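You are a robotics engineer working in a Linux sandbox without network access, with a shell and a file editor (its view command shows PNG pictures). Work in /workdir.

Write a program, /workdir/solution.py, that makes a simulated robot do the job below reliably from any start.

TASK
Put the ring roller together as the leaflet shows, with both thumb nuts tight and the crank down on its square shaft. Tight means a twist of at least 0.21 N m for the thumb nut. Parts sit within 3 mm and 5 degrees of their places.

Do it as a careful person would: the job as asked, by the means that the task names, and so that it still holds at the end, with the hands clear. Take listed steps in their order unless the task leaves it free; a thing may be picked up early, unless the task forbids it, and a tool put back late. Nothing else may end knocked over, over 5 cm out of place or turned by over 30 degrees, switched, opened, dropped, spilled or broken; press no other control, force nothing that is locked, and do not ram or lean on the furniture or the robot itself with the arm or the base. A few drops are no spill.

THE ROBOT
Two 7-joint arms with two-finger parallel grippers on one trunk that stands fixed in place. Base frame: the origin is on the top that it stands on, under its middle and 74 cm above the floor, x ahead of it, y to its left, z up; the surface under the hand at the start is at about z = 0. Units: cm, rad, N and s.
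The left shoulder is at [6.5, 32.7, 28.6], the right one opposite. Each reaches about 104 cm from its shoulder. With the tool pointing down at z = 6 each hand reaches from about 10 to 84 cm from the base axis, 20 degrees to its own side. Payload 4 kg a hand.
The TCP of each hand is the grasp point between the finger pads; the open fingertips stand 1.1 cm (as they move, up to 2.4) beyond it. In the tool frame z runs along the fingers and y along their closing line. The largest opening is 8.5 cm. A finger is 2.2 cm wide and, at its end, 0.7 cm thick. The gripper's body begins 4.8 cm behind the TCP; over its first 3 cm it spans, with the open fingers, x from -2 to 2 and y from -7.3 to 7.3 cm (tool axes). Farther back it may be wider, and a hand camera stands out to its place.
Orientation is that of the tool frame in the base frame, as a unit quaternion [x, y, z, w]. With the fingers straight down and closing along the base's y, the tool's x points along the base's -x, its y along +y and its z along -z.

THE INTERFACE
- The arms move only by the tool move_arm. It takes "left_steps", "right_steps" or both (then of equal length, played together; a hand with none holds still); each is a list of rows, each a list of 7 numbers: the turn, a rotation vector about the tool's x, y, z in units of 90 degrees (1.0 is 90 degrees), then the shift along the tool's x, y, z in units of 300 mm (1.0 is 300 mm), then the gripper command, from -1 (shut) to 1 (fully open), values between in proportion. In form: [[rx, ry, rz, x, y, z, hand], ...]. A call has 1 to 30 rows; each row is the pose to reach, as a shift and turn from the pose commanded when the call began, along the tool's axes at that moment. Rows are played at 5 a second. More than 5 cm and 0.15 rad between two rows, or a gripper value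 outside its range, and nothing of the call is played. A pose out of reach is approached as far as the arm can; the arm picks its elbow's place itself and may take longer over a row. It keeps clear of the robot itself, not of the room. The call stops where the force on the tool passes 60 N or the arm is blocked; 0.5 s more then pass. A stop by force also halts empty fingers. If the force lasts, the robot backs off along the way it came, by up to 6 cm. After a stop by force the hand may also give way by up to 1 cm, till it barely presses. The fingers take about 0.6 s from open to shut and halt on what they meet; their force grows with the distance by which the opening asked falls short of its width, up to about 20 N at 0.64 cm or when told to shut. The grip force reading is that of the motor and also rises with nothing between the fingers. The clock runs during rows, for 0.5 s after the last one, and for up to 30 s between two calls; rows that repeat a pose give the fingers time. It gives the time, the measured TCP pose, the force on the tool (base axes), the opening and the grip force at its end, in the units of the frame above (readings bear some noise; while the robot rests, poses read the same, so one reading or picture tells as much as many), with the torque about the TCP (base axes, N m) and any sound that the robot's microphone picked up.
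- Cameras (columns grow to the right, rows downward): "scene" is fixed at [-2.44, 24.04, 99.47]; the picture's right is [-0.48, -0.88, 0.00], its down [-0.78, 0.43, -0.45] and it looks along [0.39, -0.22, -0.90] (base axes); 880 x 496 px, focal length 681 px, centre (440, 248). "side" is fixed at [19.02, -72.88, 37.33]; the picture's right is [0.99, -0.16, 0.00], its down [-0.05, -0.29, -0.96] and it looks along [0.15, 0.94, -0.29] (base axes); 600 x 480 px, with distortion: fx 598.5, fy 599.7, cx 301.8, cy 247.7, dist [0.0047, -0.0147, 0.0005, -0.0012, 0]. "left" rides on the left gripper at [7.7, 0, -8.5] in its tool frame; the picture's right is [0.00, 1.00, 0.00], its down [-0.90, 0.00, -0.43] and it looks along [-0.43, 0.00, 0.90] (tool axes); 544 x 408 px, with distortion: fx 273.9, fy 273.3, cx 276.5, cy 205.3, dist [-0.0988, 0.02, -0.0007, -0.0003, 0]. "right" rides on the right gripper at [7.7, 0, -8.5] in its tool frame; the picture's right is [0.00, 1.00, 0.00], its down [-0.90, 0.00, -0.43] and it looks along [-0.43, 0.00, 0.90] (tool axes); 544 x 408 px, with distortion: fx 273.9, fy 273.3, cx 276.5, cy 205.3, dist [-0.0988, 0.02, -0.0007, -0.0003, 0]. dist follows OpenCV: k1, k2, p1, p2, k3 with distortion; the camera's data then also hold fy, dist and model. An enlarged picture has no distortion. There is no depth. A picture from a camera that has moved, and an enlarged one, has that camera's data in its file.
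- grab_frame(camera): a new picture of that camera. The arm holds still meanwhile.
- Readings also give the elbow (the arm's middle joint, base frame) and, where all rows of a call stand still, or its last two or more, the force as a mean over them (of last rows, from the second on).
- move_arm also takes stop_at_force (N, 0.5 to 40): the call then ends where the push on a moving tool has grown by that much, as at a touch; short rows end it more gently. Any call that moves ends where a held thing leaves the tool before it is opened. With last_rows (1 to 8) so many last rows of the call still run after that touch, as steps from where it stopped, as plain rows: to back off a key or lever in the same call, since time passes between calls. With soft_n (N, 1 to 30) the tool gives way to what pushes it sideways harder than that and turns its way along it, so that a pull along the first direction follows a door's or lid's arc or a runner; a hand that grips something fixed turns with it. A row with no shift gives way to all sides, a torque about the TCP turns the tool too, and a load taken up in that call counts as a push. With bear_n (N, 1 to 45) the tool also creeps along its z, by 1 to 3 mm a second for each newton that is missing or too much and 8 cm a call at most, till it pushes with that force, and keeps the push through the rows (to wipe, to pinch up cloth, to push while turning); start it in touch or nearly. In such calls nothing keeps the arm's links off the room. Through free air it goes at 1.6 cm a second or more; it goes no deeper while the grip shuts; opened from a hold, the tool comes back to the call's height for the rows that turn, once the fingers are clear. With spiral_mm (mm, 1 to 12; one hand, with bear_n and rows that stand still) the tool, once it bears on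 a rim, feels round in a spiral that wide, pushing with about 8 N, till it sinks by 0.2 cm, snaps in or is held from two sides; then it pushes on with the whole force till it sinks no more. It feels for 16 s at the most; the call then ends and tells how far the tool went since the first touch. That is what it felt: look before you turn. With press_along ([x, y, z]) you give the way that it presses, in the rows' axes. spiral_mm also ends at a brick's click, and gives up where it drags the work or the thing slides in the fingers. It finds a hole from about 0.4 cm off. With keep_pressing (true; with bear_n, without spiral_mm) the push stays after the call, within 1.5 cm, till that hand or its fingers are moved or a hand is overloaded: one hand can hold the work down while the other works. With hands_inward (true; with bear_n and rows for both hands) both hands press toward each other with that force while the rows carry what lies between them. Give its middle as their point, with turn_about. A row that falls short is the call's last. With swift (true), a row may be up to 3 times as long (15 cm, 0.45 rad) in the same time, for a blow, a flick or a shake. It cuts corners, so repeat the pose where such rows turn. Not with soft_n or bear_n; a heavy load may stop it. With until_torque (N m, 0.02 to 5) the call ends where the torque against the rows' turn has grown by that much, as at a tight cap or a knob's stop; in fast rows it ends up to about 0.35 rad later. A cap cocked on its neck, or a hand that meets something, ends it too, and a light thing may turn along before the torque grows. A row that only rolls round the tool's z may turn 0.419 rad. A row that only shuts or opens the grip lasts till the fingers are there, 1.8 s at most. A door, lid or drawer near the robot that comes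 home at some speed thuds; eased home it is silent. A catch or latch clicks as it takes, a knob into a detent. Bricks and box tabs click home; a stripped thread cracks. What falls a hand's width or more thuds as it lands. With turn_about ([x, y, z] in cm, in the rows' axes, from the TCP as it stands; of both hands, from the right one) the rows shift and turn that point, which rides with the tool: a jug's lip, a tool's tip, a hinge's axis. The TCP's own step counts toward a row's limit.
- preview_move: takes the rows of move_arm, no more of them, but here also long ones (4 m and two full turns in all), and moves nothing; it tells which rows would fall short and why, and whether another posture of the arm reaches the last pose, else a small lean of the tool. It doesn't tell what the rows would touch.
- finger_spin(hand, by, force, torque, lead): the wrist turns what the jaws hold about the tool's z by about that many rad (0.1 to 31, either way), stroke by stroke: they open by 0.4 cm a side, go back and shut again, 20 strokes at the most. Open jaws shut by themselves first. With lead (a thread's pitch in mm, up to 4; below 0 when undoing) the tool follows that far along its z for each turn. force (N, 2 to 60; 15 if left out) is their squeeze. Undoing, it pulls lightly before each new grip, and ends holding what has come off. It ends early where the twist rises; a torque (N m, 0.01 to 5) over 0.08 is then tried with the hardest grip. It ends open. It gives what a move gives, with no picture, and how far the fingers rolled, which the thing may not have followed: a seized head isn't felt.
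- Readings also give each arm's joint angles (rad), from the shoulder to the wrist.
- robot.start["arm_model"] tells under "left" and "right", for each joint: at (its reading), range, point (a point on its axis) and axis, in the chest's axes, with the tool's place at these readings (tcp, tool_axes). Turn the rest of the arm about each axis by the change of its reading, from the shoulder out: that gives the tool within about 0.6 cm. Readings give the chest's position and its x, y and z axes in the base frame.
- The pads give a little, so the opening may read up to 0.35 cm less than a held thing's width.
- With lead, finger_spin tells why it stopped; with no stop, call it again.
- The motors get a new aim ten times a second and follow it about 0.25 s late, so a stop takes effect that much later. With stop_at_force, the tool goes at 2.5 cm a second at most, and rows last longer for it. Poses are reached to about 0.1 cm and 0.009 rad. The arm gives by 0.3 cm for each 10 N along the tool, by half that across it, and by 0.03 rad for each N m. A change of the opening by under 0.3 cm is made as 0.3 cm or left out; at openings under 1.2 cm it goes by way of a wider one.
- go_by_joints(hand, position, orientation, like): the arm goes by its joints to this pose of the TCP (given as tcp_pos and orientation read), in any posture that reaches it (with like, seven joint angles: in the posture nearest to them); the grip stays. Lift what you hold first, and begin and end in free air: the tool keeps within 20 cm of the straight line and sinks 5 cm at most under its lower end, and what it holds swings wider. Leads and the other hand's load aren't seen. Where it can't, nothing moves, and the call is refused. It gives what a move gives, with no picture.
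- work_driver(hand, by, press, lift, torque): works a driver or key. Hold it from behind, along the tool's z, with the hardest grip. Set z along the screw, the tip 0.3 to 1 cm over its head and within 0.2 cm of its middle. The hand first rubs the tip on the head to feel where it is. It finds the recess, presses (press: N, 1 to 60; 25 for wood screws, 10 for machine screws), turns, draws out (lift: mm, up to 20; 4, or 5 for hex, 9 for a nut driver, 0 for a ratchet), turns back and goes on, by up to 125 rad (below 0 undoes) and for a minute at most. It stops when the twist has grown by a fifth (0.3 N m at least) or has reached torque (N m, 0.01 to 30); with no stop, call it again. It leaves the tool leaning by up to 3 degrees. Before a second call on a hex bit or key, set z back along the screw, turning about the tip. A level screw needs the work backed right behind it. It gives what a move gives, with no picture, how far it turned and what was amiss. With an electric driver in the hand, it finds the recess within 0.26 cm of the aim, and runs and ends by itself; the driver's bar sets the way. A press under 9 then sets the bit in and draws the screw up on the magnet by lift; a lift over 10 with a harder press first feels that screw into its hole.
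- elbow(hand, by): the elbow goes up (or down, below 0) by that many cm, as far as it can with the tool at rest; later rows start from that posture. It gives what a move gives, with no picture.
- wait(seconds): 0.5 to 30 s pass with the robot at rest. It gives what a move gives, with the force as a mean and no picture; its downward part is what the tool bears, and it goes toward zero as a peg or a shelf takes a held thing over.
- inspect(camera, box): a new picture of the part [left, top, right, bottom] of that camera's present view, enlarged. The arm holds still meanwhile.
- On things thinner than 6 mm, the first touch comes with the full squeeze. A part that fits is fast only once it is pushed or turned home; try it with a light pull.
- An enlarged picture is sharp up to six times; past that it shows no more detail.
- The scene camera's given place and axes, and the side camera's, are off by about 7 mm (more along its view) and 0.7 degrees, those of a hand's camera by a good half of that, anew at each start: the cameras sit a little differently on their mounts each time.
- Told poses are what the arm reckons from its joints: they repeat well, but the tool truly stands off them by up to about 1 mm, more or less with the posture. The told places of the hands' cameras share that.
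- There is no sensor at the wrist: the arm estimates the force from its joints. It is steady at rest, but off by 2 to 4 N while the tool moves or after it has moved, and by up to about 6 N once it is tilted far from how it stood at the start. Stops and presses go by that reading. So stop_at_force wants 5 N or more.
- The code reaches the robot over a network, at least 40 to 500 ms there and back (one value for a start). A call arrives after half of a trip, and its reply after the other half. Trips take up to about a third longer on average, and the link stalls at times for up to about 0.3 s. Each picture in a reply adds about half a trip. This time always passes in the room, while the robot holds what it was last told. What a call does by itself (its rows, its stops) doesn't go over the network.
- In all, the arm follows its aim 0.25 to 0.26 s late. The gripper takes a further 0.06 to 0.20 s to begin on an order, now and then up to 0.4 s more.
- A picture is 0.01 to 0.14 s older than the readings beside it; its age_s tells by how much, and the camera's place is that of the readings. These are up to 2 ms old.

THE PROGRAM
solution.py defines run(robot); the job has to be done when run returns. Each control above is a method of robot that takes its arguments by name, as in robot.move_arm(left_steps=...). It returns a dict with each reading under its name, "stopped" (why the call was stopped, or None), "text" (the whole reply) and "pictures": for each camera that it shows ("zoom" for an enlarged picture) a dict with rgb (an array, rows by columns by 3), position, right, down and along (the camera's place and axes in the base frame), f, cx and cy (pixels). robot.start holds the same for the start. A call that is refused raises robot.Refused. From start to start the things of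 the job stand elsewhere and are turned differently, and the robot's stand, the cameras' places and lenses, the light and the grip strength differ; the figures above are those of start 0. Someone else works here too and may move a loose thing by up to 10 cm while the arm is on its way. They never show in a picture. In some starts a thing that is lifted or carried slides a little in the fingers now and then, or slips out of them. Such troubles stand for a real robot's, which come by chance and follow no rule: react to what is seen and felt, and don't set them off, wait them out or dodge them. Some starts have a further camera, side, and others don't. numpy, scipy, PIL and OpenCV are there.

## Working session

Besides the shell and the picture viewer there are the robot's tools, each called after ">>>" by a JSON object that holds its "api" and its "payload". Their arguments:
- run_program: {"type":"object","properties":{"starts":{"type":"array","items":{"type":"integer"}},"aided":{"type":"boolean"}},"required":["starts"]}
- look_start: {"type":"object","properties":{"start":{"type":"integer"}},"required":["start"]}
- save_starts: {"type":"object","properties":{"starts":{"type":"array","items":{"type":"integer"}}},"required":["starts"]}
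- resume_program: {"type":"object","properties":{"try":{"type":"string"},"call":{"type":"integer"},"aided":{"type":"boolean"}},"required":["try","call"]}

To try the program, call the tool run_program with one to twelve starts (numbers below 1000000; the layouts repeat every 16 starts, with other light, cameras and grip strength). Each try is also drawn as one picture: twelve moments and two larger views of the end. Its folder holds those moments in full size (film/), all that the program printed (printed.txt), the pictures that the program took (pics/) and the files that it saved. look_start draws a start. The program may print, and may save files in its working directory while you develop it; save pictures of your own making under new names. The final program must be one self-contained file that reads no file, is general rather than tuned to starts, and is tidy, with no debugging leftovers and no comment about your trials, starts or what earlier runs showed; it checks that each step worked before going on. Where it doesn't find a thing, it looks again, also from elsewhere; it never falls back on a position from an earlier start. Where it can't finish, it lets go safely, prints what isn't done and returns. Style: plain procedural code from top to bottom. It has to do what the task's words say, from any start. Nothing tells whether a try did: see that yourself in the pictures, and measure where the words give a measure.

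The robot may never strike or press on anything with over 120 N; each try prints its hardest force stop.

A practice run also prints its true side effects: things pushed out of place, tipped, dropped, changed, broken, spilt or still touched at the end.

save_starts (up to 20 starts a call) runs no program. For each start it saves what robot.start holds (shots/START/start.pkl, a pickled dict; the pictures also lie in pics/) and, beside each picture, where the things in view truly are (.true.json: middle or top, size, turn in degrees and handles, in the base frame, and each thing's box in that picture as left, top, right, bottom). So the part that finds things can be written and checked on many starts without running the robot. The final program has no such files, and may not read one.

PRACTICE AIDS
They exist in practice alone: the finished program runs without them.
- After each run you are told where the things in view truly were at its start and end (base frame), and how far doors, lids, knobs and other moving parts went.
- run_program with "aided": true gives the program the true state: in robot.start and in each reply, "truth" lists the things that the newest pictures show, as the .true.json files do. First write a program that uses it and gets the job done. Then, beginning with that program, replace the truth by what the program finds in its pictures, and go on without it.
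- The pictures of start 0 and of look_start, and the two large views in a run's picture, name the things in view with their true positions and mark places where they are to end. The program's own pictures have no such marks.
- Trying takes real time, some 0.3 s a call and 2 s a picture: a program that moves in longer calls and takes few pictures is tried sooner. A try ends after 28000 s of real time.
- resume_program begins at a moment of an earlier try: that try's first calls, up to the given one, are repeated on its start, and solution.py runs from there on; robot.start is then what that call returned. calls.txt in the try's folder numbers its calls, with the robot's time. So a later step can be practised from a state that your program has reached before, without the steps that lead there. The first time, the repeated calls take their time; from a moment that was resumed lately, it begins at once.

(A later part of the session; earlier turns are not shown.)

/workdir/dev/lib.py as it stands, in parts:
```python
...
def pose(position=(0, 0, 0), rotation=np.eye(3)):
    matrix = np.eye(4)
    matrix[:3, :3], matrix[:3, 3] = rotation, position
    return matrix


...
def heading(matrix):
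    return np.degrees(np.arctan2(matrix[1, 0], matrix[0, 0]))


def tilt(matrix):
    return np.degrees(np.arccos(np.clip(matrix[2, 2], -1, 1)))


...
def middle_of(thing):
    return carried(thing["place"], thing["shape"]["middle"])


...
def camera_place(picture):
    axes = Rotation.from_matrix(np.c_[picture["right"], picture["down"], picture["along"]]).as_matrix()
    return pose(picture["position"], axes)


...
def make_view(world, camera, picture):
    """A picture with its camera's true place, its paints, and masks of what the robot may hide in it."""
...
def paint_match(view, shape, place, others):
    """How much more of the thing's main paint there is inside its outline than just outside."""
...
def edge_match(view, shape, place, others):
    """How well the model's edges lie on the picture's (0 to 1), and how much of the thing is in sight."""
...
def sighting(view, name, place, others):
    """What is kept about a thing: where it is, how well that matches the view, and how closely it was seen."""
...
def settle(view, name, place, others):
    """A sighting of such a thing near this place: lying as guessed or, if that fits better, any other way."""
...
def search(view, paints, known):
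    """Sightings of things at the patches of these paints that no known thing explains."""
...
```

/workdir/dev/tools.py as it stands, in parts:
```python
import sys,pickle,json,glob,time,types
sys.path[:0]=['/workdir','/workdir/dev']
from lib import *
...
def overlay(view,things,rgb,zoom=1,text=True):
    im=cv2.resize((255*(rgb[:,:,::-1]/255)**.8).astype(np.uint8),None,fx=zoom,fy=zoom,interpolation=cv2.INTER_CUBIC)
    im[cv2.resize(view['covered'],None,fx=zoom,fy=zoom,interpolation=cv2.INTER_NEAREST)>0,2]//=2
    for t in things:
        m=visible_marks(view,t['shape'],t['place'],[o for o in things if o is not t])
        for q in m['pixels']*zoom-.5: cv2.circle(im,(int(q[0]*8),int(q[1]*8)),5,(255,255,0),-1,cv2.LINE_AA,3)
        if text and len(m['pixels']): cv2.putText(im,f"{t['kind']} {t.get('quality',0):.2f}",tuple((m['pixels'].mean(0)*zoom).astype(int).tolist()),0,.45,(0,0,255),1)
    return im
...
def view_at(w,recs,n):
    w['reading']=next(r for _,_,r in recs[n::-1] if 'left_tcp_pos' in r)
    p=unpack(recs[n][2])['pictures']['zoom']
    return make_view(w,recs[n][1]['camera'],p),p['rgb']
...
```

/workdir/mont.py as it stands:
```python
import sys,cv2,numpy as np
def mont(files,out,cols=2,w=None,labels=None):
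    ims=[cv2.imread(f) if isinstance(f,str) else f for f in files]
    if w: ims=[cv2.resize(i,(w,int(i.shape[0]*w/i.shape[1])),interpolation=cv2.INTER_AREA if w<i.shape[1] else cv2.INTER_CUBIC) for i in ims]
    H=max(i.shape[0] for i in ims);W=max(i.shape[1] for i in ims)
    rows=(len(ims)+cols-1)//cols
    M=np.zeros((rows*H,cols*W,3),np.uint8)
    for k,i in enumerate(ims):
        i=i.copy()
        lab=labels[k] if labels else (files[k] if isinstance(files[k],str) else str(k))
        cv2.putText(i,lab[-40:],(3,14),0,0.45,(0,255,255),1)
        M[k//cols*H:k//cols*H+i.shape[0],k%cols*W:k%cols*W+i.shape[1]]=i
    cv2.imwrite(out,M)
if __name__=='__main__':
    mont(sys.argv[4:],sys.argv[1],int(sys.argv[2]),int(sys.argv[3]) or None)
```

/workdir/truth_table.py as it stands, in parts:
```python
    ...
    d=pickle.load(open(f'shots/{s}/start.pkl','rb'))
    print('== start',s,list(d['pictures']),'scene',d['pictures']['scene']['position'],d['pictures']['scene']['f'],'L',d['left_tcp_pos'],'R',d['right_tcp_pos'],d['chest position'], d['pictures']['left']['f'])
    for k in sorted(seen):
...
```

View /workdir/v/m503.png

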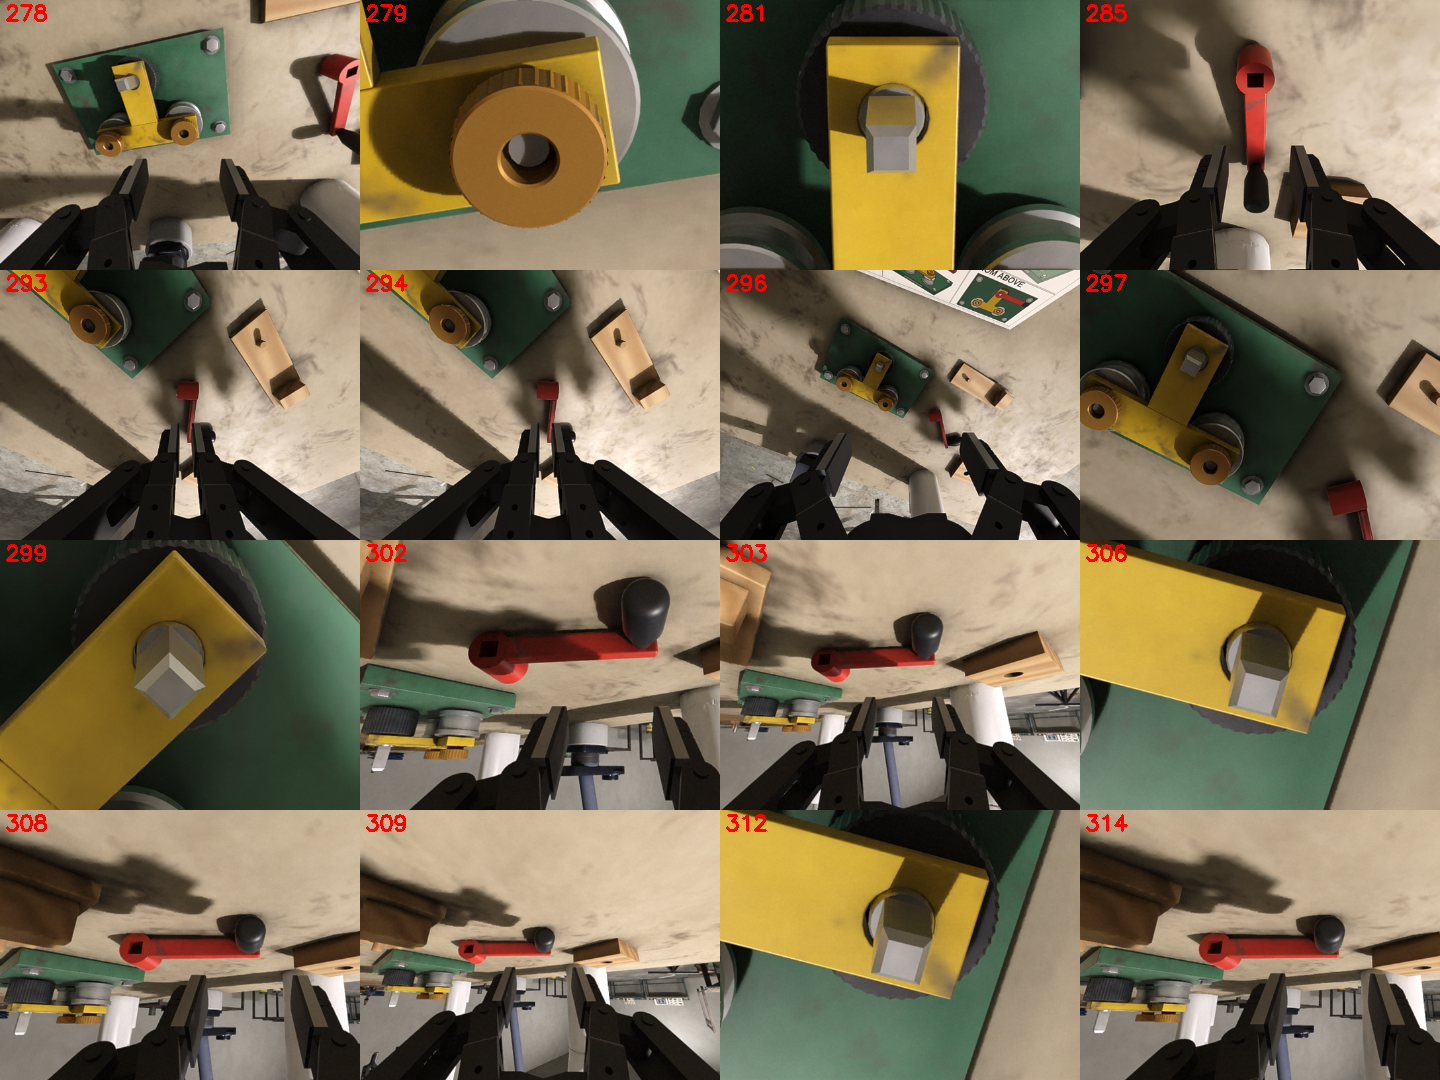

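```bash
cd /workdir && cat src/30_views.py src/40_fit.py
```

```text
# ---------------------------------------------------------------- pictures

def camera_place(picture):
    axes = Rotation.from_matrix(np.c_[picture["right"], picture["down"], picture["along"]]).as_matrix()
    return pose(picture["position"], axes)


def lens_of(picture):
    return dict(f=picture["f"], centre=np.array([picture["cx"], picture["cy"]]), size=picture["rgb"].shape[1::-1])


def project(view, points):
    local = (points - view["place"][:3, 3]) @ view["place"][:3, :3]
    return view["centre"] + view["f"] * local[..., :2] / np.maximum(local[..., 2:], 0.5)


def depth(view, points):
    return (points - view["place"][:3, 3]) @ view["place"][:3, 2]


def on_level(view, pixel, height):
    """The point at this height that the pixel shows."""
    eye, ray = view["place"][:3, 3], view["place"][:3, :3] @ np.r_[(pixel - view["centre"]) / view["f"], 1]
    return eye + ray * (height - eye[2]) / min(ray[2], -0.05)


def pick_pixels(image, pixels, outside=0):
    """The image's values at these pixels, or the given value where they lie outside it."""
    columns, rows = np.floor(pixels).astype(int).T
    inside = (columns >= 0) & (columns < image.shape[1]) & (rows >= 0) & (rows < image.shape[0])
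    return np.where(inside, image[rows * inside, columns * inside], outside).T


def fill_hull(image, pixels, value):
    hull = cv2.convexHull((np.clip(pixels - 0.5, -20000, 20000) * 16).astype(np.int32))
    cv2.fillConvexPoly(image, hull, value, cv2.LINE_8, 4)


def grown(image, radius):
    size = 2 * round(radius) + 1
    return cv2.dilate(image, cv2.getStructuringElement(cv2.MORPH_ELLIPSE, (size, size)))


def painted(view, shape, place):
    """The thing drawn as this view would show it: one more than the number of the paint, or 0 beside it."""
    labels = np.zeros(view["size"][::-1], np.uint8)
    eye = carried(inv(place), view["place"][:3, 3])
    for piece in sorted(shape["solids"], key=lambda piece: norm(piece["middle"] - eye) + 3 * piece["radius"])[::-1]:
        corners = carried(place, piece["corners"])
        if depth(view, corners).max() > 1:
            fill_hull(labels, project(view, corners), PAINTS.index(piece["paint"]) + 1)
    for corners, side in shape["holes"]:
        if side * (eye[2] - corners[0, 2]) > 0:
            fill_hull(labels, project(view, carried(place, corners)), len(PAINTS))
    return labels


def paint_maps(colour):
    """How well each pixel matches each paint, from its colour against that of the table."""
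    redder, greener, lighter = np.moveaxis(colour, 2, 0)
    warmer = 0.45 * redder + 0.89 * greener
    green = ramp(0.4 * np.minimum(greener, 0) - redder, 0.08, 0.24)
    red = ramp(redder - 0.6 * np.maximum(greener, 0), 0.2, 0.5)
    rich, gold = ramp(greener, 0.28, 0.5), ramp(greener - 4 * redder, -0.15, 0.15)
    grey, black = ramp(-warmer, 0.04, 0.11), ramp(-lighter, 0.9, 1.3) * ramp(warmer, 0.08, -0.02)
    return dict(green=green, red=red, yellow=rich * gold * (1 - green), bronze=rich * (1 - gold) * (1 - red),
                wood=ramp(warmer, 0.07, 0.15) * ramp(redder, 0.04, 0.1) * (1 - rich) * (1 - red),
                steel=np.maximum(grey, black) * (1 - green),
                dark=np.maximum(grey * ramp(-lighter, -0.1, 0.4), black) * (1 - green))


def make_view(world, camera, picture):
    """A picture with its camera's true place, its paints, and masks of what the robot may hide in it."""
    rgb = cv2.GaussianBlur(picture["rgb"].astype(np.float32), (0, 0), 0.8)
    told = camera_place(picture)
    view = dict(lens_of(picture), told=told, place=told @ world["mount_error"][camera], fingers=[],
                blind=np.zeros(rgb.shape[:2], np.uint8), tones=np.dstack([-2 * np.diff(rgb, axis=2), rgb.mean(2)]))
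    ball = np.vstack([np.roll(ring(1, 0, sides=8), shift, axis=1) for shift in range(3)])
    for *middle, radius in robot_balls(world, camera):
        if depth(view, np.array(middle)) > radius and not world["held"]:
            fill_hull(view["blind"], project(view, middle + radius * ball), 1)
    view["covered"] = view["blind"].copy()
    if camera in HANDS:
        width = opening(world, camera)
        fingers = model([block("dark", *box, 9) for box in finger_boxes(width) + body_boxes(width)[:2]])
        view["fingers"] = [dict(shape=fingers, place=tool_place(world, camera))]
        view["covered"] |= grown(painted(view, fingers, tool_place(world, camera)), view["f"] / 50).astype(bool)
    logs = np.log(rgb + 4)
    colour = np.dstack([-np.diff(logs, axis=2), logs.mean(2)])
    if camera not in world["table_colour"]:
        table = project(view, np.array(list(product(range(12, 50), range(-55, 56), [0]))))
        columns, rows = table[pick_pixels(view["covered"], table, 1) == 0].astype(int).T
        samples = colour[rows, columns] if len(rows) > 200 else np.vstack(colour)
        world["table_colour"][camera] = np.median(samples, axis=0)
    view["paints"] = paint_maps(colour - world["table_colour"][camera])
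    return view


def look(world, camera, target=None, radius=None):
    """A new view from this camera: all it sees, or an enlarged one of the ball round the target."""
    carrier = tool_place(world, camera) if camera in HANDS else pose()
    lens = dict(world["lens"][camera], place=carrier @ world["mount"][camera] @ world["mount_error"][camera])
    size = np.array(lens["size"])
    low, high = np.zeros(2), size
    if target is not None:
        share = np.clip(2 * radius * lens["f"] / max(depth(lens, target), 1) / size[1], 0.17, 1)
        low = np.clip(project(lens, target) - share * size / 2, 0, (1 - share) * size)
        high = low + share * size
    reply = world["robot"].inspect(camera=camera, box=[int(value) for value in (*low, *high)])
    return make_view(world, camera, reply["pictures"]["zoom"])


# ---------------------------------------------------------------- laying a model over a picture

FINE = (("edge", 0.25), ("edge", 0.17), ("edge", 0.11), ("edge", 0.07), ("edge", 0.04))
BY_PAINT = (("paint", 1.2), ("paint", 0.9), ("paint", 0.6), ("paint", 0.4), ("edge", 0.17))
BY_EDGES = (("shift", 1.1), ("shift", 0.5), ("edge", 0.17))
FROM_AFAR = (("paint", 2.5), ("paint", 2.0)) + BY_PAINT
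ON_LEVEL = (0.006, 0.006, 0.3, 2, 2, 0.03)
ANY_WAY = (0.3, 0.3, 0.3, 2, 2, 1.5)


def hidden(shape, points, eye):
    """Which points the shape hides from the eye, all in the shape's frame."""
    result = np.zeros(len(points), bool)
    rays = eye - points
    for piece in shape["solids"]:
        near = norm(np.cross(piece["middle"] - points, rays), axis=1) < piece["radius"] * norm(rays, axis=1)
        normals, offsets = piece["planes"][:, :3].T, piece["planes"][:, 3]
        slopes = rays[near] @ normals
        crossings = -(points[near] @ normals + offsets + 0.015) / np.where(np.abs(slopes) < 1e-9, 1e-9, slopes)
        result[near] |= np.where(slopes < 0, crossings, 0).max(1) < np.where(slopes >= 0, crossings, 1).min(1)
    return result


def visible_marks(view, shape, place, others):
    """The points on a thing's edges that this view would show, and their share of those on its near side."""
    eye = carried(inv(place), view["place"][:3, 3])
    marks = shape["marks"]
    sight = unit(eye - marks[:, :3])
    first, second = (sight * marks[:, 6:9]).sum(1), (sight * marks[:, 9:12]).sum(1)
    outline = (first > 0) != (second > 0)
    hole = shape["paints"] == PAINTS.index("hole")
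    crease = (np.minimum(first, second) > 0.1) & (((marks[:, 6:9] * marks[:, 9:12]).sum(1) < 0.87) | hole)
    chosen = np.flatnonzero(outline | crease)
    chosen = chosen[~hidden(shape, marks[chosen, :3], eye)]
    whole = marks[chosen, 12].sum()
    points = carried(place, marks[chosen, :3])
    shown = (pick_pixels(view["blind"], project(view, points), 1) == 0) & (depth(view, points) > 1)
    for other in view["fingers"] + others:
        back = inv(other["place"])
        shown[shown] = ~hidden(other["shape"], carried(back, points[shown]), carried(back, view["place"][:3, 3]))
    chosen, points = chosen[shown], points[shown]
    pixels = project(view, points)
    along = project(view, points + 0.01 * marks[chosen, 3:6] @ place[:3, :3].T) - pixels
    outward = project(view, points + 0.01 * (marks[chosen, 6:9] + marks[chosen, 9:12]) @ place[:3, :3].T) - pixels
    normals = unit(along[:, ::-1] * (1, -1))
    normals *= np.where((normals * outward).sum(1, keepdims=True) < 0, -1, 1)
    scale = view["f"] / max(depth(view, carried(place, shape["middle"])), 1)
    lengths = marks[chosen, 12] * norm(along, axis=1) * 100 / scale
    return dict(points=points, pixels=pixels, normals=normals, scale=scale, paints=shape["paints"][chosen],
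                lengths=lengths, weights=lengths * (0.3 + 0.7 * outline + 1.7 * hole)[chosen], outline=outline[chosen],
                share=marks[chosen, 12].sum() / max(whole, 1e-6))


def across(image, marks, steps, aside=0.0):
    """The image's values along each mark's normal."""
    normals = marks["normals"]
    pixels = (marks["pixels"] + aside * normals[:, ::-1] * (1, -1))[:, None] + steps[:, None] * normals[:, None]
    return cv2.remap(image, (pixels - 0.5).astype(np.float32), None, cv2.INTER_LINEAR, borderMode=cv2.BORDER_REPLICATE)


def edges_across(view, marks, reach):
    """For each pixel along each mark's normal: how clear an edge lies there, and its exact offset."""
    steps = np.arange(-int(reach) - 2, int(reach) + 3)
    tones = np.mean([across(view["tones"], marks, steps, aside) for aside in (-1.5, 0, 1.5)], axis=0)
    slope = norm(np.gradient(tones, axis=1), axis=2) / (tones[..., 2].mean(1, keepdims=True) + 20)
    before, at, after = slope[:, :-2], slope[:, 1:-1], slope[:, 2:]
    between = np.clip(0.5 * (before - after) / (before - 2 * at + after - 1e-9), -0.5, 0.5)
    return ((at >= before) & (at > after)) * at ** 2 / (at ** 2 + 0.03 ** 2), steps[1:-1] + between


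def edge_offsets(view, marks, reach):
    """How many pixels beside each mark the picture has its edge, and how clear that edge is."""
    clear, offsets = edges_across(view, marks, 2.5 * reach)
    best = np.arange(len(clear)), (clear * np.exp(-0.5 * (offsets / reach) ** 2)).argmax(1)
    return offsets[best], clear[best]


def shift_offsets(view, marks, reach):
    """The offsets that come of shifting all the marks together to where most of them lie on edges."""
    clear = cv2.GaussianBlur(edges_across(view, marks, 1.5 * reach)[0], (2 * int(reach / 4) + 3, 1), reach / 14 + 0.5)
    offsets = marks["normals"] @ np.transpose(list(product(np.linspace(-reach, reach, 25), repeat=2)))
    votes = np.take_along_axis(clear, np.round(offsets).astype(int) + clear.shape[1] // 2, axis=1)
    return offsets[:, (marks["weights"] @ votes).argmax()], 3 * np.ones(len(clear))


def paint_offsets(view, marks, reach, labels, unknown):
    """How many pixels of its paint the picture has too many at each mark of the outline."""
    steps = np.linspace(-reach, reach, 21)
    drawn = across(labels.astype(np.float32), marks, steps)
    known = (across(unknown, marks, steps) == 0) & (drawn % 1 == 0)
    offsets = np.zeros(len(drawn))
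    for paint in set(marks["paints"][marks["outline"]]):
        seen = across(view["paints"][PAINTS[paint]], marks, steps)
        excess = (seen - (drawn == paint + 1)) * known * np.isin(drawn, (0, paint + 1))
        offsets[marks["paints"] == paint] = excess.sum(1)[marks["paints"] == paint] * reach / 10
    return offsets, (marks["outline"] & (drawn[:, 13] != marks["paints"] + 1)) * known.mean(1)


def in_line(view, shape, place, others):
    """Those of the others that may overlap the thing in this view."""
    def cone(shape, place):
        ray = carried(place, shape["middle"]) - view["place"][:3, 3]
        return unit(ray), np.arcsin(min((shape["radius"] + 1) / norm(ray), 1))

    ray, half = cone(shape, place)
    cones = [cone(other["shape"], other["place"]) for other in others]
    return [other for other, (its_ray, its_half) in zip(others, cones) if ray @ its_ray > np.cos(half + its_half)]


def unknown_pixels(view, others, shape):
    """Where the robot or another thing could hide this shape or pass for it; the plate's green cannot."""
    unknown = view["covered"].copy()
    for other in others:
        labels = painted(view, other["shape"], other["place"])
        unknown |= labels > (other["shape"] is SHAPES["plate"] and shape is not SHAPES["plate"])
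    return unknown


def fit(view, shape, place, spread, stages, others=(), axes=np.eye(3)):
    """The place near the given one at which the model matches the view best.

    The spread says how far it may turn about, and shift along, each of the axes.
    """
    start, others = place, in_line(view, shape, place, others)
    to_axes = np.kron(np.eye(2), axes.T) / np.array(spread)[:, None]
    stiffness = to_axes.T @ to_axes
    unknown = unknown_pixels(view, others, shape) if stages[0][0] == "paint" else None
    for cue, reach in stages:
        marks = visible_marks(view, shape, place, others)
        if len(marks["points"]) < 10:
            break
        reach = max(max(reach, shape["blur"]) * marks["scale"], 1.2)
        if cue == "paint":
            offsets, weights = paint_offsets(view, marks, reach, painted(view, shape, place), unknown)
        else:
            offsets, weights = (edge_offsets if cue == "edge" else shift_offsets)(view, marks, reach)
        middle = carried(place, shape["middle"])
        shifts = np.stack([((project(view, marks["points"] + 0.01 * axis) - marks["pixels"]) * marks["normals"]).sum(1)
                           for axis in np.eye(3)], axis=1) * 100
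        slopes = np.c_[np.cross(marks["points"] - middle, shifts), shifts]
        gone = np.r_[untwist(place @ inv(start))[:3], middle - carried(start, shape["middle"])]
        step = np.zeros(6)
        for _ in range(4):
            trust = 2 * weights * marks["lengths"] / (reach ** 2 + 3 * (offsets - slopes @ step) ** 2)
            step = np.linalg.solve(slopes.T @ (trust[:, None] * slopes) + stiffness,
                                   slopes.T @ (trust * offsets) - stiffness @ gone)
        place = about(middle, twist(step)) @ place
    return place


def paint_match(view, shape, place, others):
    """How much more of the thing's main paint there is inside its outline than just outside."""
    labels = painted(view, shape, place)
    left, top, width, height = cv2.boundingRect(labels)
    if not width:
        return 0.0
    area = np.s_[max(top - 9, 0):top + height + 9, max(left - 9, 0):left + width + 9]
    labels, known = labels[area], unknown_pixels(view, others, shape)[area] == 0
    main = np.bincount(labels.ravel(), minlength=len(PAINTS) + 1)[1:-1].argmax()
    paint = view["paints"][PAINTS[main]][area]
    margin = min(0.5 * view["f"] / max(depth(view, place[:3, 3]), 1), 9)
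    inside, beside = (labels == main + 1) & known, (grown(labels, margin) > 0) & (labels == 0) & known
    return max(paint[inside].sum() / (inside.sum() + 1) - paint[beside].sum() / (beside.sum() + 1), 0)


def edge_match(view, shape, place, others):
    """How well the model's edges lie on the picture's (0 to 1), and how much of the thing is in sight."""
    marks = visible_marks(view, shape, place, others)
    if len(marks["points"]) < 10:
        return 0.0, 0.0
    reach = max(shape["blur"] * marks["scale"], 0.8)
    offsets, clear = edge_offsets(view, marks, reach)
    return np.average(np.sqrt(clear) * np.exp(-0.5 * (offsets / reach) ** 2), weights=marks["weights"]), marks["share"]


def sighting(view, name, place, others):
    """What is kept about a thing: where it is, how well that matches the view, and how closely it was seen."""
    shape = SHAPES[name]
    others = in_line(view, shape, place, others)
    edges, share = edge_match(view, shape, place, others)
    return dict(kind=name, shape=shape, place=place, share=share, seated=False,
                quality=edges * (0.25 + 0.75 * paint_match(view, shape, place, others)) ** 0.3,
                scale=view["f"] / max(depth(view, place[:3, 3]), 1))


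def measure(view, name, place, spread, others, ways=(BY_PAINT, BY_EDGES)):
    """The best sighting of the thing near this place, over its look-alike turns and these ways of fitting."""
    shape, spins = SHAPES[name], KINDS[name]["spins"]
    others = in_line(view, shape, place, others)
    sightings = []
    for stages in ways:
        near = fit(view, shape, place, spread, stages, others)
        spun = [near @ turn("z", spin) for spin in spins]
        near = max(spun, key=lambda each: edge_match(view, shape, each, others)[0])
        sightings.append(sighting(view, name, fit(view, shape, near, spread, FINE[1:], others), others))
        if sightings[-1]["quality"] > 0.75:
            break
    return best_of(sightings)


def best_of(sightings):
    return max(sightings, key=lambda seen: seen["quality"])
```

```bash
cd /workdir && cat src/50_find.py src/21_things.py; sed -n 52,70p src/22_robot.py; cat runs/034_start503/pics/308_zoom.json | tr -d ' \n' | cut -c1-700; ls runs/034_start503/pics | grep -E '^30[0-9]'
```

```text
# ---------------------------------------------------------------- finding things

FOUND = 0.5
SMALL_PAINTS = ("red", "yellow", "wood", "bronze", "steel")


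def window(view, low, size, shrink):
    """The camera that shows this part of the view, shrunk."""
    return dict(place=view["place"], f=view["f"] * shrink, centre=(view["centre"] - low) * shrink,
                size=tuple(np.maximum(np.round(size * shrink), 1).astype(int).tolist()))


def guesses(view, kind, stances, box, unknown, level):
    """The likeliest place of such a thing at a patch of its paint, with a score, for each way it may lie."""
    shape = kind["shape"]
    middle = on_level(view, box[:2] + box[2:] / 2, level + 1.5)
    scale = view["f"] / depth(view, middle)
    reach = int(1.25 * shape["radius"] * scale + 0.7 * scale)
    shrink = min(1, 22 / reach + 1.2 / scale)
    low = box[:2] - reach
    area = window(view, low, box[2:] + 2 * reach, shrink)
    warp = np.c_[np.eye(2) * shrink, (0.5 - low) * shrink - 0.5]
    doubt = cv2.warpAffine(unknown.astype(np.float32), warp, area["size"], borderValue=1)
    paints = {piece["paint"] for piece in shape["solids"]}
    seen = {paint: cv2.warpAffine(view["paints"][paint], warp, area["size"]) * (1 - doubt) for paint in paints}
    found = []
    for stance, period in stances:
        for degrees in np.arange(0, period, 10 if shape["radius"] > 5 else 20):
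            place = pose((*middle[:2], level)) @ turn("z", degrees) @ stance
            centre = carried(place, shape["middle"])
            labels = painted(window(view, project(view, centre) - reach, np.full(2, 2 * reach), shrink), shape, place)
            beside = ((grown(labels, max(0.6 * scale * shrink, 1)) > 0) & (labels == 0)).astype(np.float32)
            score = -0.8 * cv2.matchTemplate(seen[kind["paint"]], beside, cv2.TM_CCORR) / (beside.sum() + 1)
            for paint in sorted(paints):
                inside = (labels == PAINTS.index(paint) + 1).astype(np.float32)
                score += (cv2.matchTemplate(seen[paint] + 0.4 * doubt, inside, cv2.TM_CCORR)
                          / (np.count_nonzero(labels % len(PAINTS)) + 1))
            _, best, _, corner = cv2.minMaxLoc(score)
            there = on_level(view, low + reach + np.array(corner) / shrink, centre[2])
            found.append((best, pose(there - centre) @ place))
    return found


def grounded(view, name, place, reach):
    """The place, moved along the line of sight onto the table if the thing is no more than this far above it."""
    gap = carried(place, SHAPES[name]["corners"])[:, 2].min()
    sight = carried(place, SHAPES[name]["middle"]) - view["place"][:3, 3]
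    return pose(sight * gap / max(-sight[2], 1)) @ place if gap < reach else place


def levelled(name, place):
    """The place, turned about the thing's middle into one of the ways that it can lie, if it is near to one."""
    up, middle = place[2, :3], SHAPES[name]["middle"]
    nearest = max((stance[2, :3] for stance, _ in KINDS[name]["stances"]), key=lambda its_up: its_up @ up)
    return place @ about(middle, twist(np.r_[np.cross(nearest, up) * (nearest @ up > 0.94), 0, 0, 0]))


def settle(view, name, place, others):
    """A sighting of such a thing near this place: lying as guessed or, if that fits better, any other way."""
    if name == "plate":
        return measure(view, name, place, (0.015, 0.015, 0.3, 2, 2, 1), others)
    reach, lead = (3, 0.02) if name == "crank" else (0.8, 0.07)
    level = measure(view, name, grounded(view, name, levelled(name, place), reach), ON_LEVEL, others)
    if name == "nut" or name == "drive" and tilt(level["place"]) > 70:
        end_for_end = level["place"] @ about((0, 0, 0.95 if name == "nut" else 3.3), turn("x", 180))
        level = best_of([level, measure(view, name, grounded(view, name, end_for_end, reach), ON_LEVEL, others)])
    if name != "crank" and (name not in PARTS or not 0.2 < level["quality"] < 0.7):
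        return level
    starts, tried = [place], []
    if name == "crank":
        starts += [level["place"], levelled(name, place)]
        starts += [place @ about(SHAPES[name]["middle"], turn("y", degrees)) for degrees in (-15, 15)]
    for start in starts:
        askew = grounded(view, name, measure(view, name, start, ANY_WAY, others)["place"], 0)
        tried.append(sighting(view, name, askew, others))
        if tried[-1]["quality"] > 0.8:
            break
    return best_of(tried) if best_of(tried)["quality"] > level["quality"] + lead else level


def patches(view, paint, others):
    """Boxes (left, top, width, height) round the patches of this paint on the bench that no thing explains."""
    shape = min((kind["shape"] for kind in KINDS.values() if kind["paint"] == paint), key=lambda shape: shape["radius"])
    free = grown(unknown_pixels(view, others, shape), view["f"] / 200) == 0
    found = []
    for least in (0.95, 0.5):
        mask = np.uint8(free & (view["paints"][paint] > least))
        mask = cv2.morphologyEx(mask, cv2.MORPH_OPEN, np.ones((3, 3), np.uint8))
        for stats in cv2.connectedComponentsWithStats(mask)[2][1:]:
            centre = stats[:2] + stats[2:4] / 2
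            point = on_level(view, centre, 1.5)
            area = stats[4] * (depth(view, point) / view["f"]) ** 2
            likely = min(0.2 * shape["radius"] ** 2, 4) < area < 7 * shape["radius"] ** 2
            new = all(norm(box[:2] + box[2:] / 2 - centre) > 0.25 * box[2:].max() for _, box in found)
            if new and likely and -10 < point[0] < 70 and abs(point[1]) < 80:
                found.append((area * least, stats[:4]))
    return [box for _, box in sorted(found, key=lambda patch: -patch[0])]


def explain(view, paint, box, others):
    """The best sighting of a thing of this paint at a patch: lying as usual, on top of the assembly, or tipped over."""
    kinds = [kind for kind in KINDS.values() if kind["paint"] == paint]
    unknown = unknown_pixels(view, others, kinds[0]["shape"])
    point = on_level(view, box[:2] + box[2:] / 2, 3)
    off_plate = min(((np.abs(carried(inv(other["place"]), point)[:2]) - (7, 11)).max()
                     for other in others if other["kind"] == "plate"), default=np.inf)
    ground = PLATE_TOP if off_plate < 0 else 0
    best = dict(quality=0, share=0)
    for usual, level in [(True, ground)] + [(True, 6.0)] * int(off_plate < 4) + [(False, ground)]:
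        found = []
        for kind in kinds:
            split = 4 if kind["name"] == "crank" else 1
            stances = kind["stances"][:split] if usual else kind["stances"][split:]
            found += [(score, kind["name"], place)
                      for score, place in guesses(view, kind, stances, box, unknown, level)]
        tried = []
        for score, name, place in sorted(found, key=lambda guess: -guess[0]):
            least = max(0.1 if usual else 0.3, max(guess[0] for guess in found) - 0.3)
            if score < least or len(tried) == 4 or best["quality"] > 0.8:
                break
            if all(name != other or norm(untwist(inv(earlier) @ place)[:3]) > 0.6 for other, earlier in tried):
                tried.append((name, place))
                best = best_of([best, settle(view, name, place, others)])
        if best["quality"] > 0.66:
            break
    return best


def accounts_for(other, seen):
    """Whether what was seen is only this known thing over again, or a picture on the leaflet."""
    if other["kind"] == "leaflet":
        return touches(other["shape"], carried(inv(other["place"]), [middle_of(seen)]), 1)
    alike = KINDS[other["kind"]]["paint"] == KINDS[seen["kind"]]["paint"]
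    reach = 0.8 * min(other["shape"]["radius"], seen["shape"]["radius"])
    return alike and norm(middle_of(other) - middle_of(seen)) < reach


def search(view, paints, known):
    """Sightings of things at the patches of these paints that no known thing explains."""
    found = []
    for paint in paints:
        tried = []
        while len(tried) < 6:
            boxes = [box for box in patches(view, paint, known + found)
                     if all(np.abs(box - earlier).max() > 4 for earlier in tried)]
            if not boxes:
                break
            tried.append(boxes[0])
            seen = explain(view, paint, boxes[0], known + found)
            clear = seen["share"] > 0.4 and seen["quality"] > FOUND + 0.25 * (1 - seen["share"])
            if clear and not any(accounts_for(other, seen) for other in known + found):
                found.append(seen)
    return found


def leaflet_tests(view):
    """For the leaflet's green pictures, its bare paper and the table round it: points, and a map of their match."""
    pictures = [(y + dy, up + du) for y, up in product((-13.3, 0, 13.3), (3.3, 11.6, 21.7))
                for dy, du in ((-3, 0), (3, 0.3), (-1.5, -1), (1, -0.7))]
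    paper = list(product((-20, -6.7, 6.7, 20), (3, 8, 12, 17, 22))) + list(product((-13.3, 0, 13.3), (0.4, 18, 26)))
    table = list(product((-23, 23), (0, 4, 8, 12))) + list(product(range(-18, 19, 6), [-2.5]))
    green, steel, dark = (view["paints"][paint] for paint in ("green", "steel", "dark"))
    patchy = green * ramp(cv2.GaussianBlur(green, (0, 0), view["f"] / 25), 0.55, 0.3)
    shares = np.dstack([patchy, steel * (1 - dark), 1 - np.maximum(patchy, steel)])
    shares = cv2.GaussianBlur(shares, (0, 0), view["f"] / 150) * (view["covered"] == 0)[..., None]
    return [(view, np.array([(up * np.sin(LEAFLET_LEAN), y, up * np.cos(LEAFLET_LEAN) + 0.3) for y, up in spots]),
             shares @ worth)
            for spots, worth in ((pictures, (1, -0.2, -0.2)), (paper, (-1, 0.4, -0.3)), (table, (-0.5, -0.7, 0.1)))]


def find_leaflet(views):
    """The leaflet, by its three rows of three green pictures on pale paper; it stands facing the bench."""
    tests = [test for view in views for test in leaflet_tests(view)]

    def ranked(middle, spans, steps):
        xs, ys, angles = (np.arange(-span, span + step / 2, step) + at for at, span, step in zip(middle, spans, steps))
        shifts, found = np.array(list(product(xs, ys, [0]))), []
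        for degrees in angles:
            facing = turn("z", degrees)
            scores = -99.0 * (((25, 0, 0) - shifts) @ facing[:3, 0] > 0)
            for view, points, match in tests:
                scores += pick_pixels(match, project(view, shifts[:, None] + carried(facing, points))).sum(1)
            found += [(scores[k], (*shifts[k, :2], degrees)) for k in np.argsort(scores)[-3:]]
        return sorted(found, reverse=True)

    rough = ranked((25, 0, 0), (60, 70, 175), (2.5, 2.5, 10))[:12]
    _, best = max(ranked(start, (3.5, 3.5, 12.5), (0.7, 0.7, 2.5))[0] for _, start in rough)
    score, best = ranked(best, (1, 1, 3.2), (0.25, 0.25, 0.8))[0]
    return dict(kind="leaflet", shape=SHAPES["leaflet"], place=pose((*best[:2], 0)) @ turn("z", best[2]), seated=True,
                quality=score)


# ---------------------------------------------------------------- the things

PLATE_TOP = 2.0
POSTS = ((-3.0, 4.5), (-3.0, -4.5))
SHAFT = (3.4, 0.0)
BOLTS = tuple(product((-5.4, 5.4), (-9.4, 9.4)))
LEAFLET_LEAN = 0.49
ROUND_PARTS = ("bush", "roller", "drive", "nut")
PARTS = ROUND_PARTS + ("bridge", "crank")

SHAPES = dict(
    plate=model([block("green", (-7, 7), (-11, 11), (0, PLATE_TOP), 0.5)]
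                + [lathe("steel", [(0.6, PLATE_TOP), (0.6, 6.35), (0.5, 6.5)], *at, 20) for at in POSTS]
                + [lathe("steel", [(0.5, 6.5), (0.5, 7.25), (0.4, 7.45)], *at, 20) for at in POSTS]
                + [lathe("steel", [(1.0, PLATE_TOP), (1.0, 2.15), (0.6, 2.55)], *at, 20) for at in BOLTS],
                [(ring(0.84, PLATE_TOP, *SHAFT), 1)]),
    bush=model([lathe("bronze", [(1.45, 0), (1.45, 0.3)]), lathe("bronze", [(1.0, 0.3), (1.0, 3.25), (0.88, 3.5)])],
               [(ring(0.64, 3.5), 1), (ring(0.64, 0), -1)]),
    roller=model([lathe("steel", [(2.4, 0), (2.5, 0.1), (2.5, 0.6), (2.25, 0.68)]),
                  lathe("steel", [(2.25, 0.68), (2.25, 2.32)]),
                  lathe("steel", [(2.4, 3), (2.5, 2.9), (2.5, 2.4), (2.25, 2.32)])],
                 [(ring(1.08, 3), 1), (ring(1.08, 0), -1)], 0.07),
    drive=model([lathe("steel", [(0.65, 0), (0.8, 0.2), (0.8, 1.5)]), lathe("steel", [(1.2, 1.5), (1.2, 1.8)]),
                 lathe("steel", [(2.4, 1.8), (2.5, 1.9), (2.5, 4.7), (2.4, 4.8)]),
                 lathe("steel", [(0.8, 4.8), (0.8, 6.05)]),
                 lathe("steel", [(0.55, 6.05), (0.55, 8.55), (0.39, 8.9)], sides=4)], blur=0.07),
    bridge=model([block("yellow", (-1.5, 1.5), (-6.2, 6.2), (0, 1)), block("yellow", (1.45, 8.2), (-1.6, 1.6), (0, 1))],
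                 [(ring(radius, z, x, y), 2 * z - 1) for z in (0, 1)
                  for radius, x, y in ((0.66, 0, 4.5), (0.66, 0, -4.5), (0.86, 6.4, 0))]),
    nut=model([lathe("bronze", [(0.9, 0), (0.9, 0.4)]),
               lathe("bronze", [(1.44, 0.4), (1.5, 0.46), (1.5, 1.44), (1.44, 1.5)])],
              [(ring(0.53, 1.5), 1), (ring(0.62, 0), -1)]),
    crank=model([lathe("red", [(1.4, 0), (1.4, 3.2)]), block("red", (1, 11), (-0.87, 0.87), (2.42, 3.18)),
                 lathe("dark", [(0.57, 3.18), (1.12, 5.1), (1.15, 7.4), (0.86, 7.8)], 10.05)],
                [(ring(0.585, 3.2, sides=4), 1), (ring(0.585, 0, sides=4), -1)]),
    crank_rest=model([block("wood", (-7.5, 7.5), (-2.6, 2.6), (0, 1.2)), block("wood", (4.3, 6.7), (-2, 2), (1.2, 3.6)),
                      lathe("wood", [(0.38, 1.2), (0.38, 2.8)], -4.55, sides=12)]),
    roller_rest=model([block("wood", (-3.6, 3.6), (-3.6, 3.6), (0, 2.2))], [(ring(0.85, 2.2), 1)]),
    leaflet=model([solid("steel", [(x, y, z) for y in (-21.5, 21.5)
                                   for x, z in ((at, 0), (at, 1.9 * at), (at + 2, 1.9 * at + 3.8), (19.3, 0))], 9)
                   for at in range(0, 14, 2)]))


def resting(name, rotation):
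    """The pose of a thing that lies on the table, turned like that, with its middle over the origin."""
    shape = SHAPES[name]
    middle = carried(rotation, shape["middle"])
    return pose((-middle[0], -middle[1], -carried(rotation, shape["corners"])[:, 2].min())) @ rotation


def describe(name, paint, count, stances, spins=(0,)):
    """Stances are (rotation, degrees of heading after which it looks alike); spins are look-alike turns about z."""
    return dict(name=name, shape=SHAPES[name], paint=paint, count=count, spins=spins,
                stances=[(resting(name, rotation), period) for rotation, period in stances])


KINDS = {kind["name"]: kind for kind in (
    describe("plate", "green", 1, [(pose(), 180)], (0, 180)),
    describe("crank", "red", 1, [(turn("y", 14), 360), (pose(), 360), (turn("x", 91), 360), (turn("x", -91), 360)]),
    describe("bridge", "yellow", 1, [(pose(), 360)]),
    describe("crank_rest", "wood", 1, [(pose(), 180)], (0, 180)),
    describe("roller_rest", "wood", 1, [(pose(), 90)]),
    describe("bush", "bronze", 2, [(pose(), 1), (turn("y", 98.7), 360), (turn("y", 180), 1)]),
    describe("nut", "bronze", 2, [(pose(), 1), (turn("y", 90), 360), (turn("y", 180), 1)]),
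    describe("drive", "steel", 1, [(pose(), 1), (turn("y", 90), 360), (turn("y", 46), 360)], (0, 22, 45, 67)),
    describe("roller", "steel", 2, [(pose(), 1), (turn("y", 90), 180)]))}


def robot_balls(world, camera):
    """Balls (x, y, z, radius) that fill the robot, but for the hand that carries this camera."""
    limbs = [((0, 0, 0), (0, 0, 20), 4.5), ((2.5, 0, 5), (-10, 0, 5), 4.0)]
    for hand in HANDS:
        shoulder, tool = world["shoulder"][hand], tool_place(world, hand)
        elbow, wrist = world["reading"][hand + "_elbow"], carried(tool, (0, 0, -WRIST))
        limbs += [(shoulder * (1, 1, 0.1), shoulder, 5.0), (shoulder, elbow, 6.0)]
        if hand != camera:
            limbs += [(elbow, wrist, 6.0), (wrist, carried(tool, (0, 0, -2)), 6.0),
                      (carried(tool, (4, 0, -15)), carried(tool, (8, 0, -10)), 4.5)]
    return np.vstack([np.c_[np.linspace(start, end, 12), np.full(12, radius)] for start, end, radius in limbs])


{"position":[42.45,-49.66,7.77],"right":[-0.6234,-0.7819,-0.0046],"down":[-0.2472,0.1915,0.9498],"along":[-0.7418,0.5932,-0.3127],"f":365.4,"cx":374.1,"cy":200.8,"age_s":0.049}
302_zoom.json
302_zoom.png
303_zoom.json
303_zoom.png
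306_zoom.json
306_zoom.png
308_zoom.json
308_zoom.png
309_zoom.json
309_zoom.png
```

```bash
cd /workdir && cat > /tmp/t503.py <<'E'
import sys; sys.path.insert(0,'/workdir/dev')
from tools import *
d='/workdir/runs/034_start503/pics/'
def pic(n):
    p=json.load(open(d+'%03d_zoom.json'%n)); p['rgb']=cv2.imread(d+'%03d_zoom.png'%n)[:,:,::-1].copy(); return p
s=json.load(open(d+'000_right.json')); print(s)
mount=pose((7.7,0,-8.5), np.c_[(0,1,0),(-.903,0,-.43),(-.43,0,.903)])
def world_at(p,width=5,held=None):
    tool=camera_place(p)@inv(mount)
    q=Rotation.from_matrix(tool[:3,:3]).as_quat()
    r={'right_tcp_pos':tool[:3,3],'right_orientation':q,'right_gripper_width':width,'right_elbow':[20,-50,60],'left_tcp_pos':[20,64,32],'left_orientation':[0,1,0,0],'left_elbow':[10,40,68],'left_gripper_width':8.5}
    return dict(reading=r,shoulder=dict(left=np.array([6.5,32.7,28.57]),right=np.array([6.5,-32.7,28.57])),mount_error=dict(right=np.eye(4)),table_colour=TC,held=held)
TC={}
for n in (23,27,296,302,303,308,309,314,315,320):
    p=pic(n); w=world_at(p); v=make_view(w,'right',p)
    f=search(v,['red'],[])
    print(n,p['position'],[(middle_of(t),round(tilt(t['place'])),round(heading(t['place'])),round(t['quality'],2),round(t['share'],2)) for t in f])
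    if n==296: base=f[0]
    if n>296:
        b=sighting(v,'crank',base['place'],[]); t=settle(v,'crank',base['place'],[])
        print('    before share %.2f q %.2f'%(b['share'],b['quality']),'settle',middle_of(t),round(tilt(t['place'])),round(t['quality'],2),round(t['share'],2),'edge',edge_match(v,t['shape'],t['place'],[]),'paint',paint_match(v,t['shape'],t['place'],[]))
        if n in(302,308): cv2.imwrite('/workdir/v/o%d.png'%n,np.hstack([overlay(v,[t],p['rgb'],1.3),overlay(v,[b],p['rgb'],1.3)]))
cv2.imwrite('/workdir/v/o.png',np.vstack([cv2.imread('/workdir/v/o%d.png'%n) for n in (302,308)]))
E
python /tmp/t503.py
```

```text
{'position': [33.99, -35.1, 40.25], 'right': [-0.0007, 1.0, 0.0005], 'down': [0.9005, 0.0004, 0.4349], 'along': [0.4349, 0.0008, -0.9005], 'f': 273.9, 'cx': 276.5, 'cy': 205.3, 'fy': 273.3, 'dist': [-0.0988, 0.02, -0.0007, -0.0003, 0], 'model': 'radial', 'age_s': 0.022}
23 [37.52, -13.22, 32.18] []
27 [23.96, 0.76, 31.84] []
296 [41.98, -5.22, 37.51] []Traceback (most recent call last):
  File "/tmp/t503.py", line 18, in <module>
    if n==296: base=f[0]
                    ~^^^
IndexError: list index out of range
```

```bash
cd /workdir && sed -i 's/^for n in (23,27,296,/for n in (13,17,303,/; s/    if n==296: base=f\[0\]/    if n==303 and "base" not in globals(): base=f[0]/; s/if n>296:/if "base" in globals():/' /tmp/t503.py && python /tmp/t503.py
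```

```text
{'position': [33.99, -35.1, 40.25], 'right': [-0.0007, 1.0, 0.0005], 'down': [0.9005, 0.0004, 0.4349], 'along': [0.4349, 0.0008, -0.9005], 'f': 273.9, 'cx': 276.5, 'cy': 205.3, 'fy': 273.3, 'dist': [-0.0988, 0.02, -0.0007, -0.0003, 0], 'model': 'radial', 'age_s': 0.022}
13 [39.3, -1.57, 31.89] []
17 [22.18, -11.12, 31.87] []
303 [37.57, -44.96, 8.67] [(array([ 30.06, -33.28,   1.42]), 91, -129, np.float64(0.67), np.float64(1.0))]
    before share 1.00 q 0.67 settle [ 30.09 -33.32   1.48] 90 0.72 1.0 edge (np.float64(0.7320382885228858), np.float64(1.0)) paint 0.9370942276175692
302 [37.56, -44.96, 8.67] [(array([ 30.01, -33.29,   1.43]), 90, -131, np.float64(0.71), np.float64(1.0))]
    before share 1.00 q 0.61 settle [ 30.01 -33.29   1.43] 90 0.71 1.0 edge (np.float64(0.7205046066528329), np.float64(1.0)) paint 0.9508230762126842
303 [37.57, -44.96, 8.67] [(array([ 30.06, -33.28,   1.42]), 91, -129, np.float64(0.67), np.float64(1.0))]
    before share 1.00 q 0.67 settle [ 30.09 -33.32   1.48] 90 0.72 1.0 edge (np.float64(0.7320382885228858), np.float64(1.0)) paint 0.9370942276175692
308 [42.45, -49.66, 7.77] [(array([ 30.06, -33.33,   1.49]), 90, -129, np.float64(0.62), np.float64(1.0))]
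    before share 1.00 q 0.50 settle [ 30.07 -33.33   1.49] 90 0.61 1.0 edge (np.float64(0.6210012998590332), np.float64(1.0)) paint 0.9541347003054998
309 [42.46, -49.65, 7.81] [(array([ 29.87, -33.12,   1.42]), 91, -130, np.float64(0.64), np.float64(1.0))]
    before share 1.00 q 0.56 settle [ 29.77 -33.06   1.38] 91 0.67 1.0 edge (np.float64(0.6804147298416449), np.float64(1.0)) paint 0.9189464084750966
314 [42.6, -49.67, 7.58] [(array([ 30.08, -33.37,   1.52]), 91, -129, np.float64(0.58), np.float64(1.0))]
    before share 1.00 q 0.51 settle [ 30.06 -33.35   1.47] 90 0.61 1.0 edge (np.float64(0.6221051965967348), np.float64(1.0)) paint 0.9465969271539375
315 [42.61, -49.67, 7.62] [(array([ 29.9 , -33.18,   1.42]), 91, -130, np.float64(0.63), np.float64(1.0))]
    before share 1.00 q 0.57 settle [ 29.9  -33.18   1.42] 91 0.63 1.0 edge (np.float64(0.6440168740436807), np.float64(1.0)) paint 0.9116571376510078
320 [42.63, -49.81, 7.92] [(array([ 29.74, -33.02,   1.36]), 91, -132, np.float64(0.59), np.float64(1.0))]
    before share 1.00 q 0.45 settle [ 30.04 -33.34   1.48] 90 0.6 1.0 edge (np.float64(0.6084712018469862), np.float64(1.0)) paint 0.9537975203054329
```

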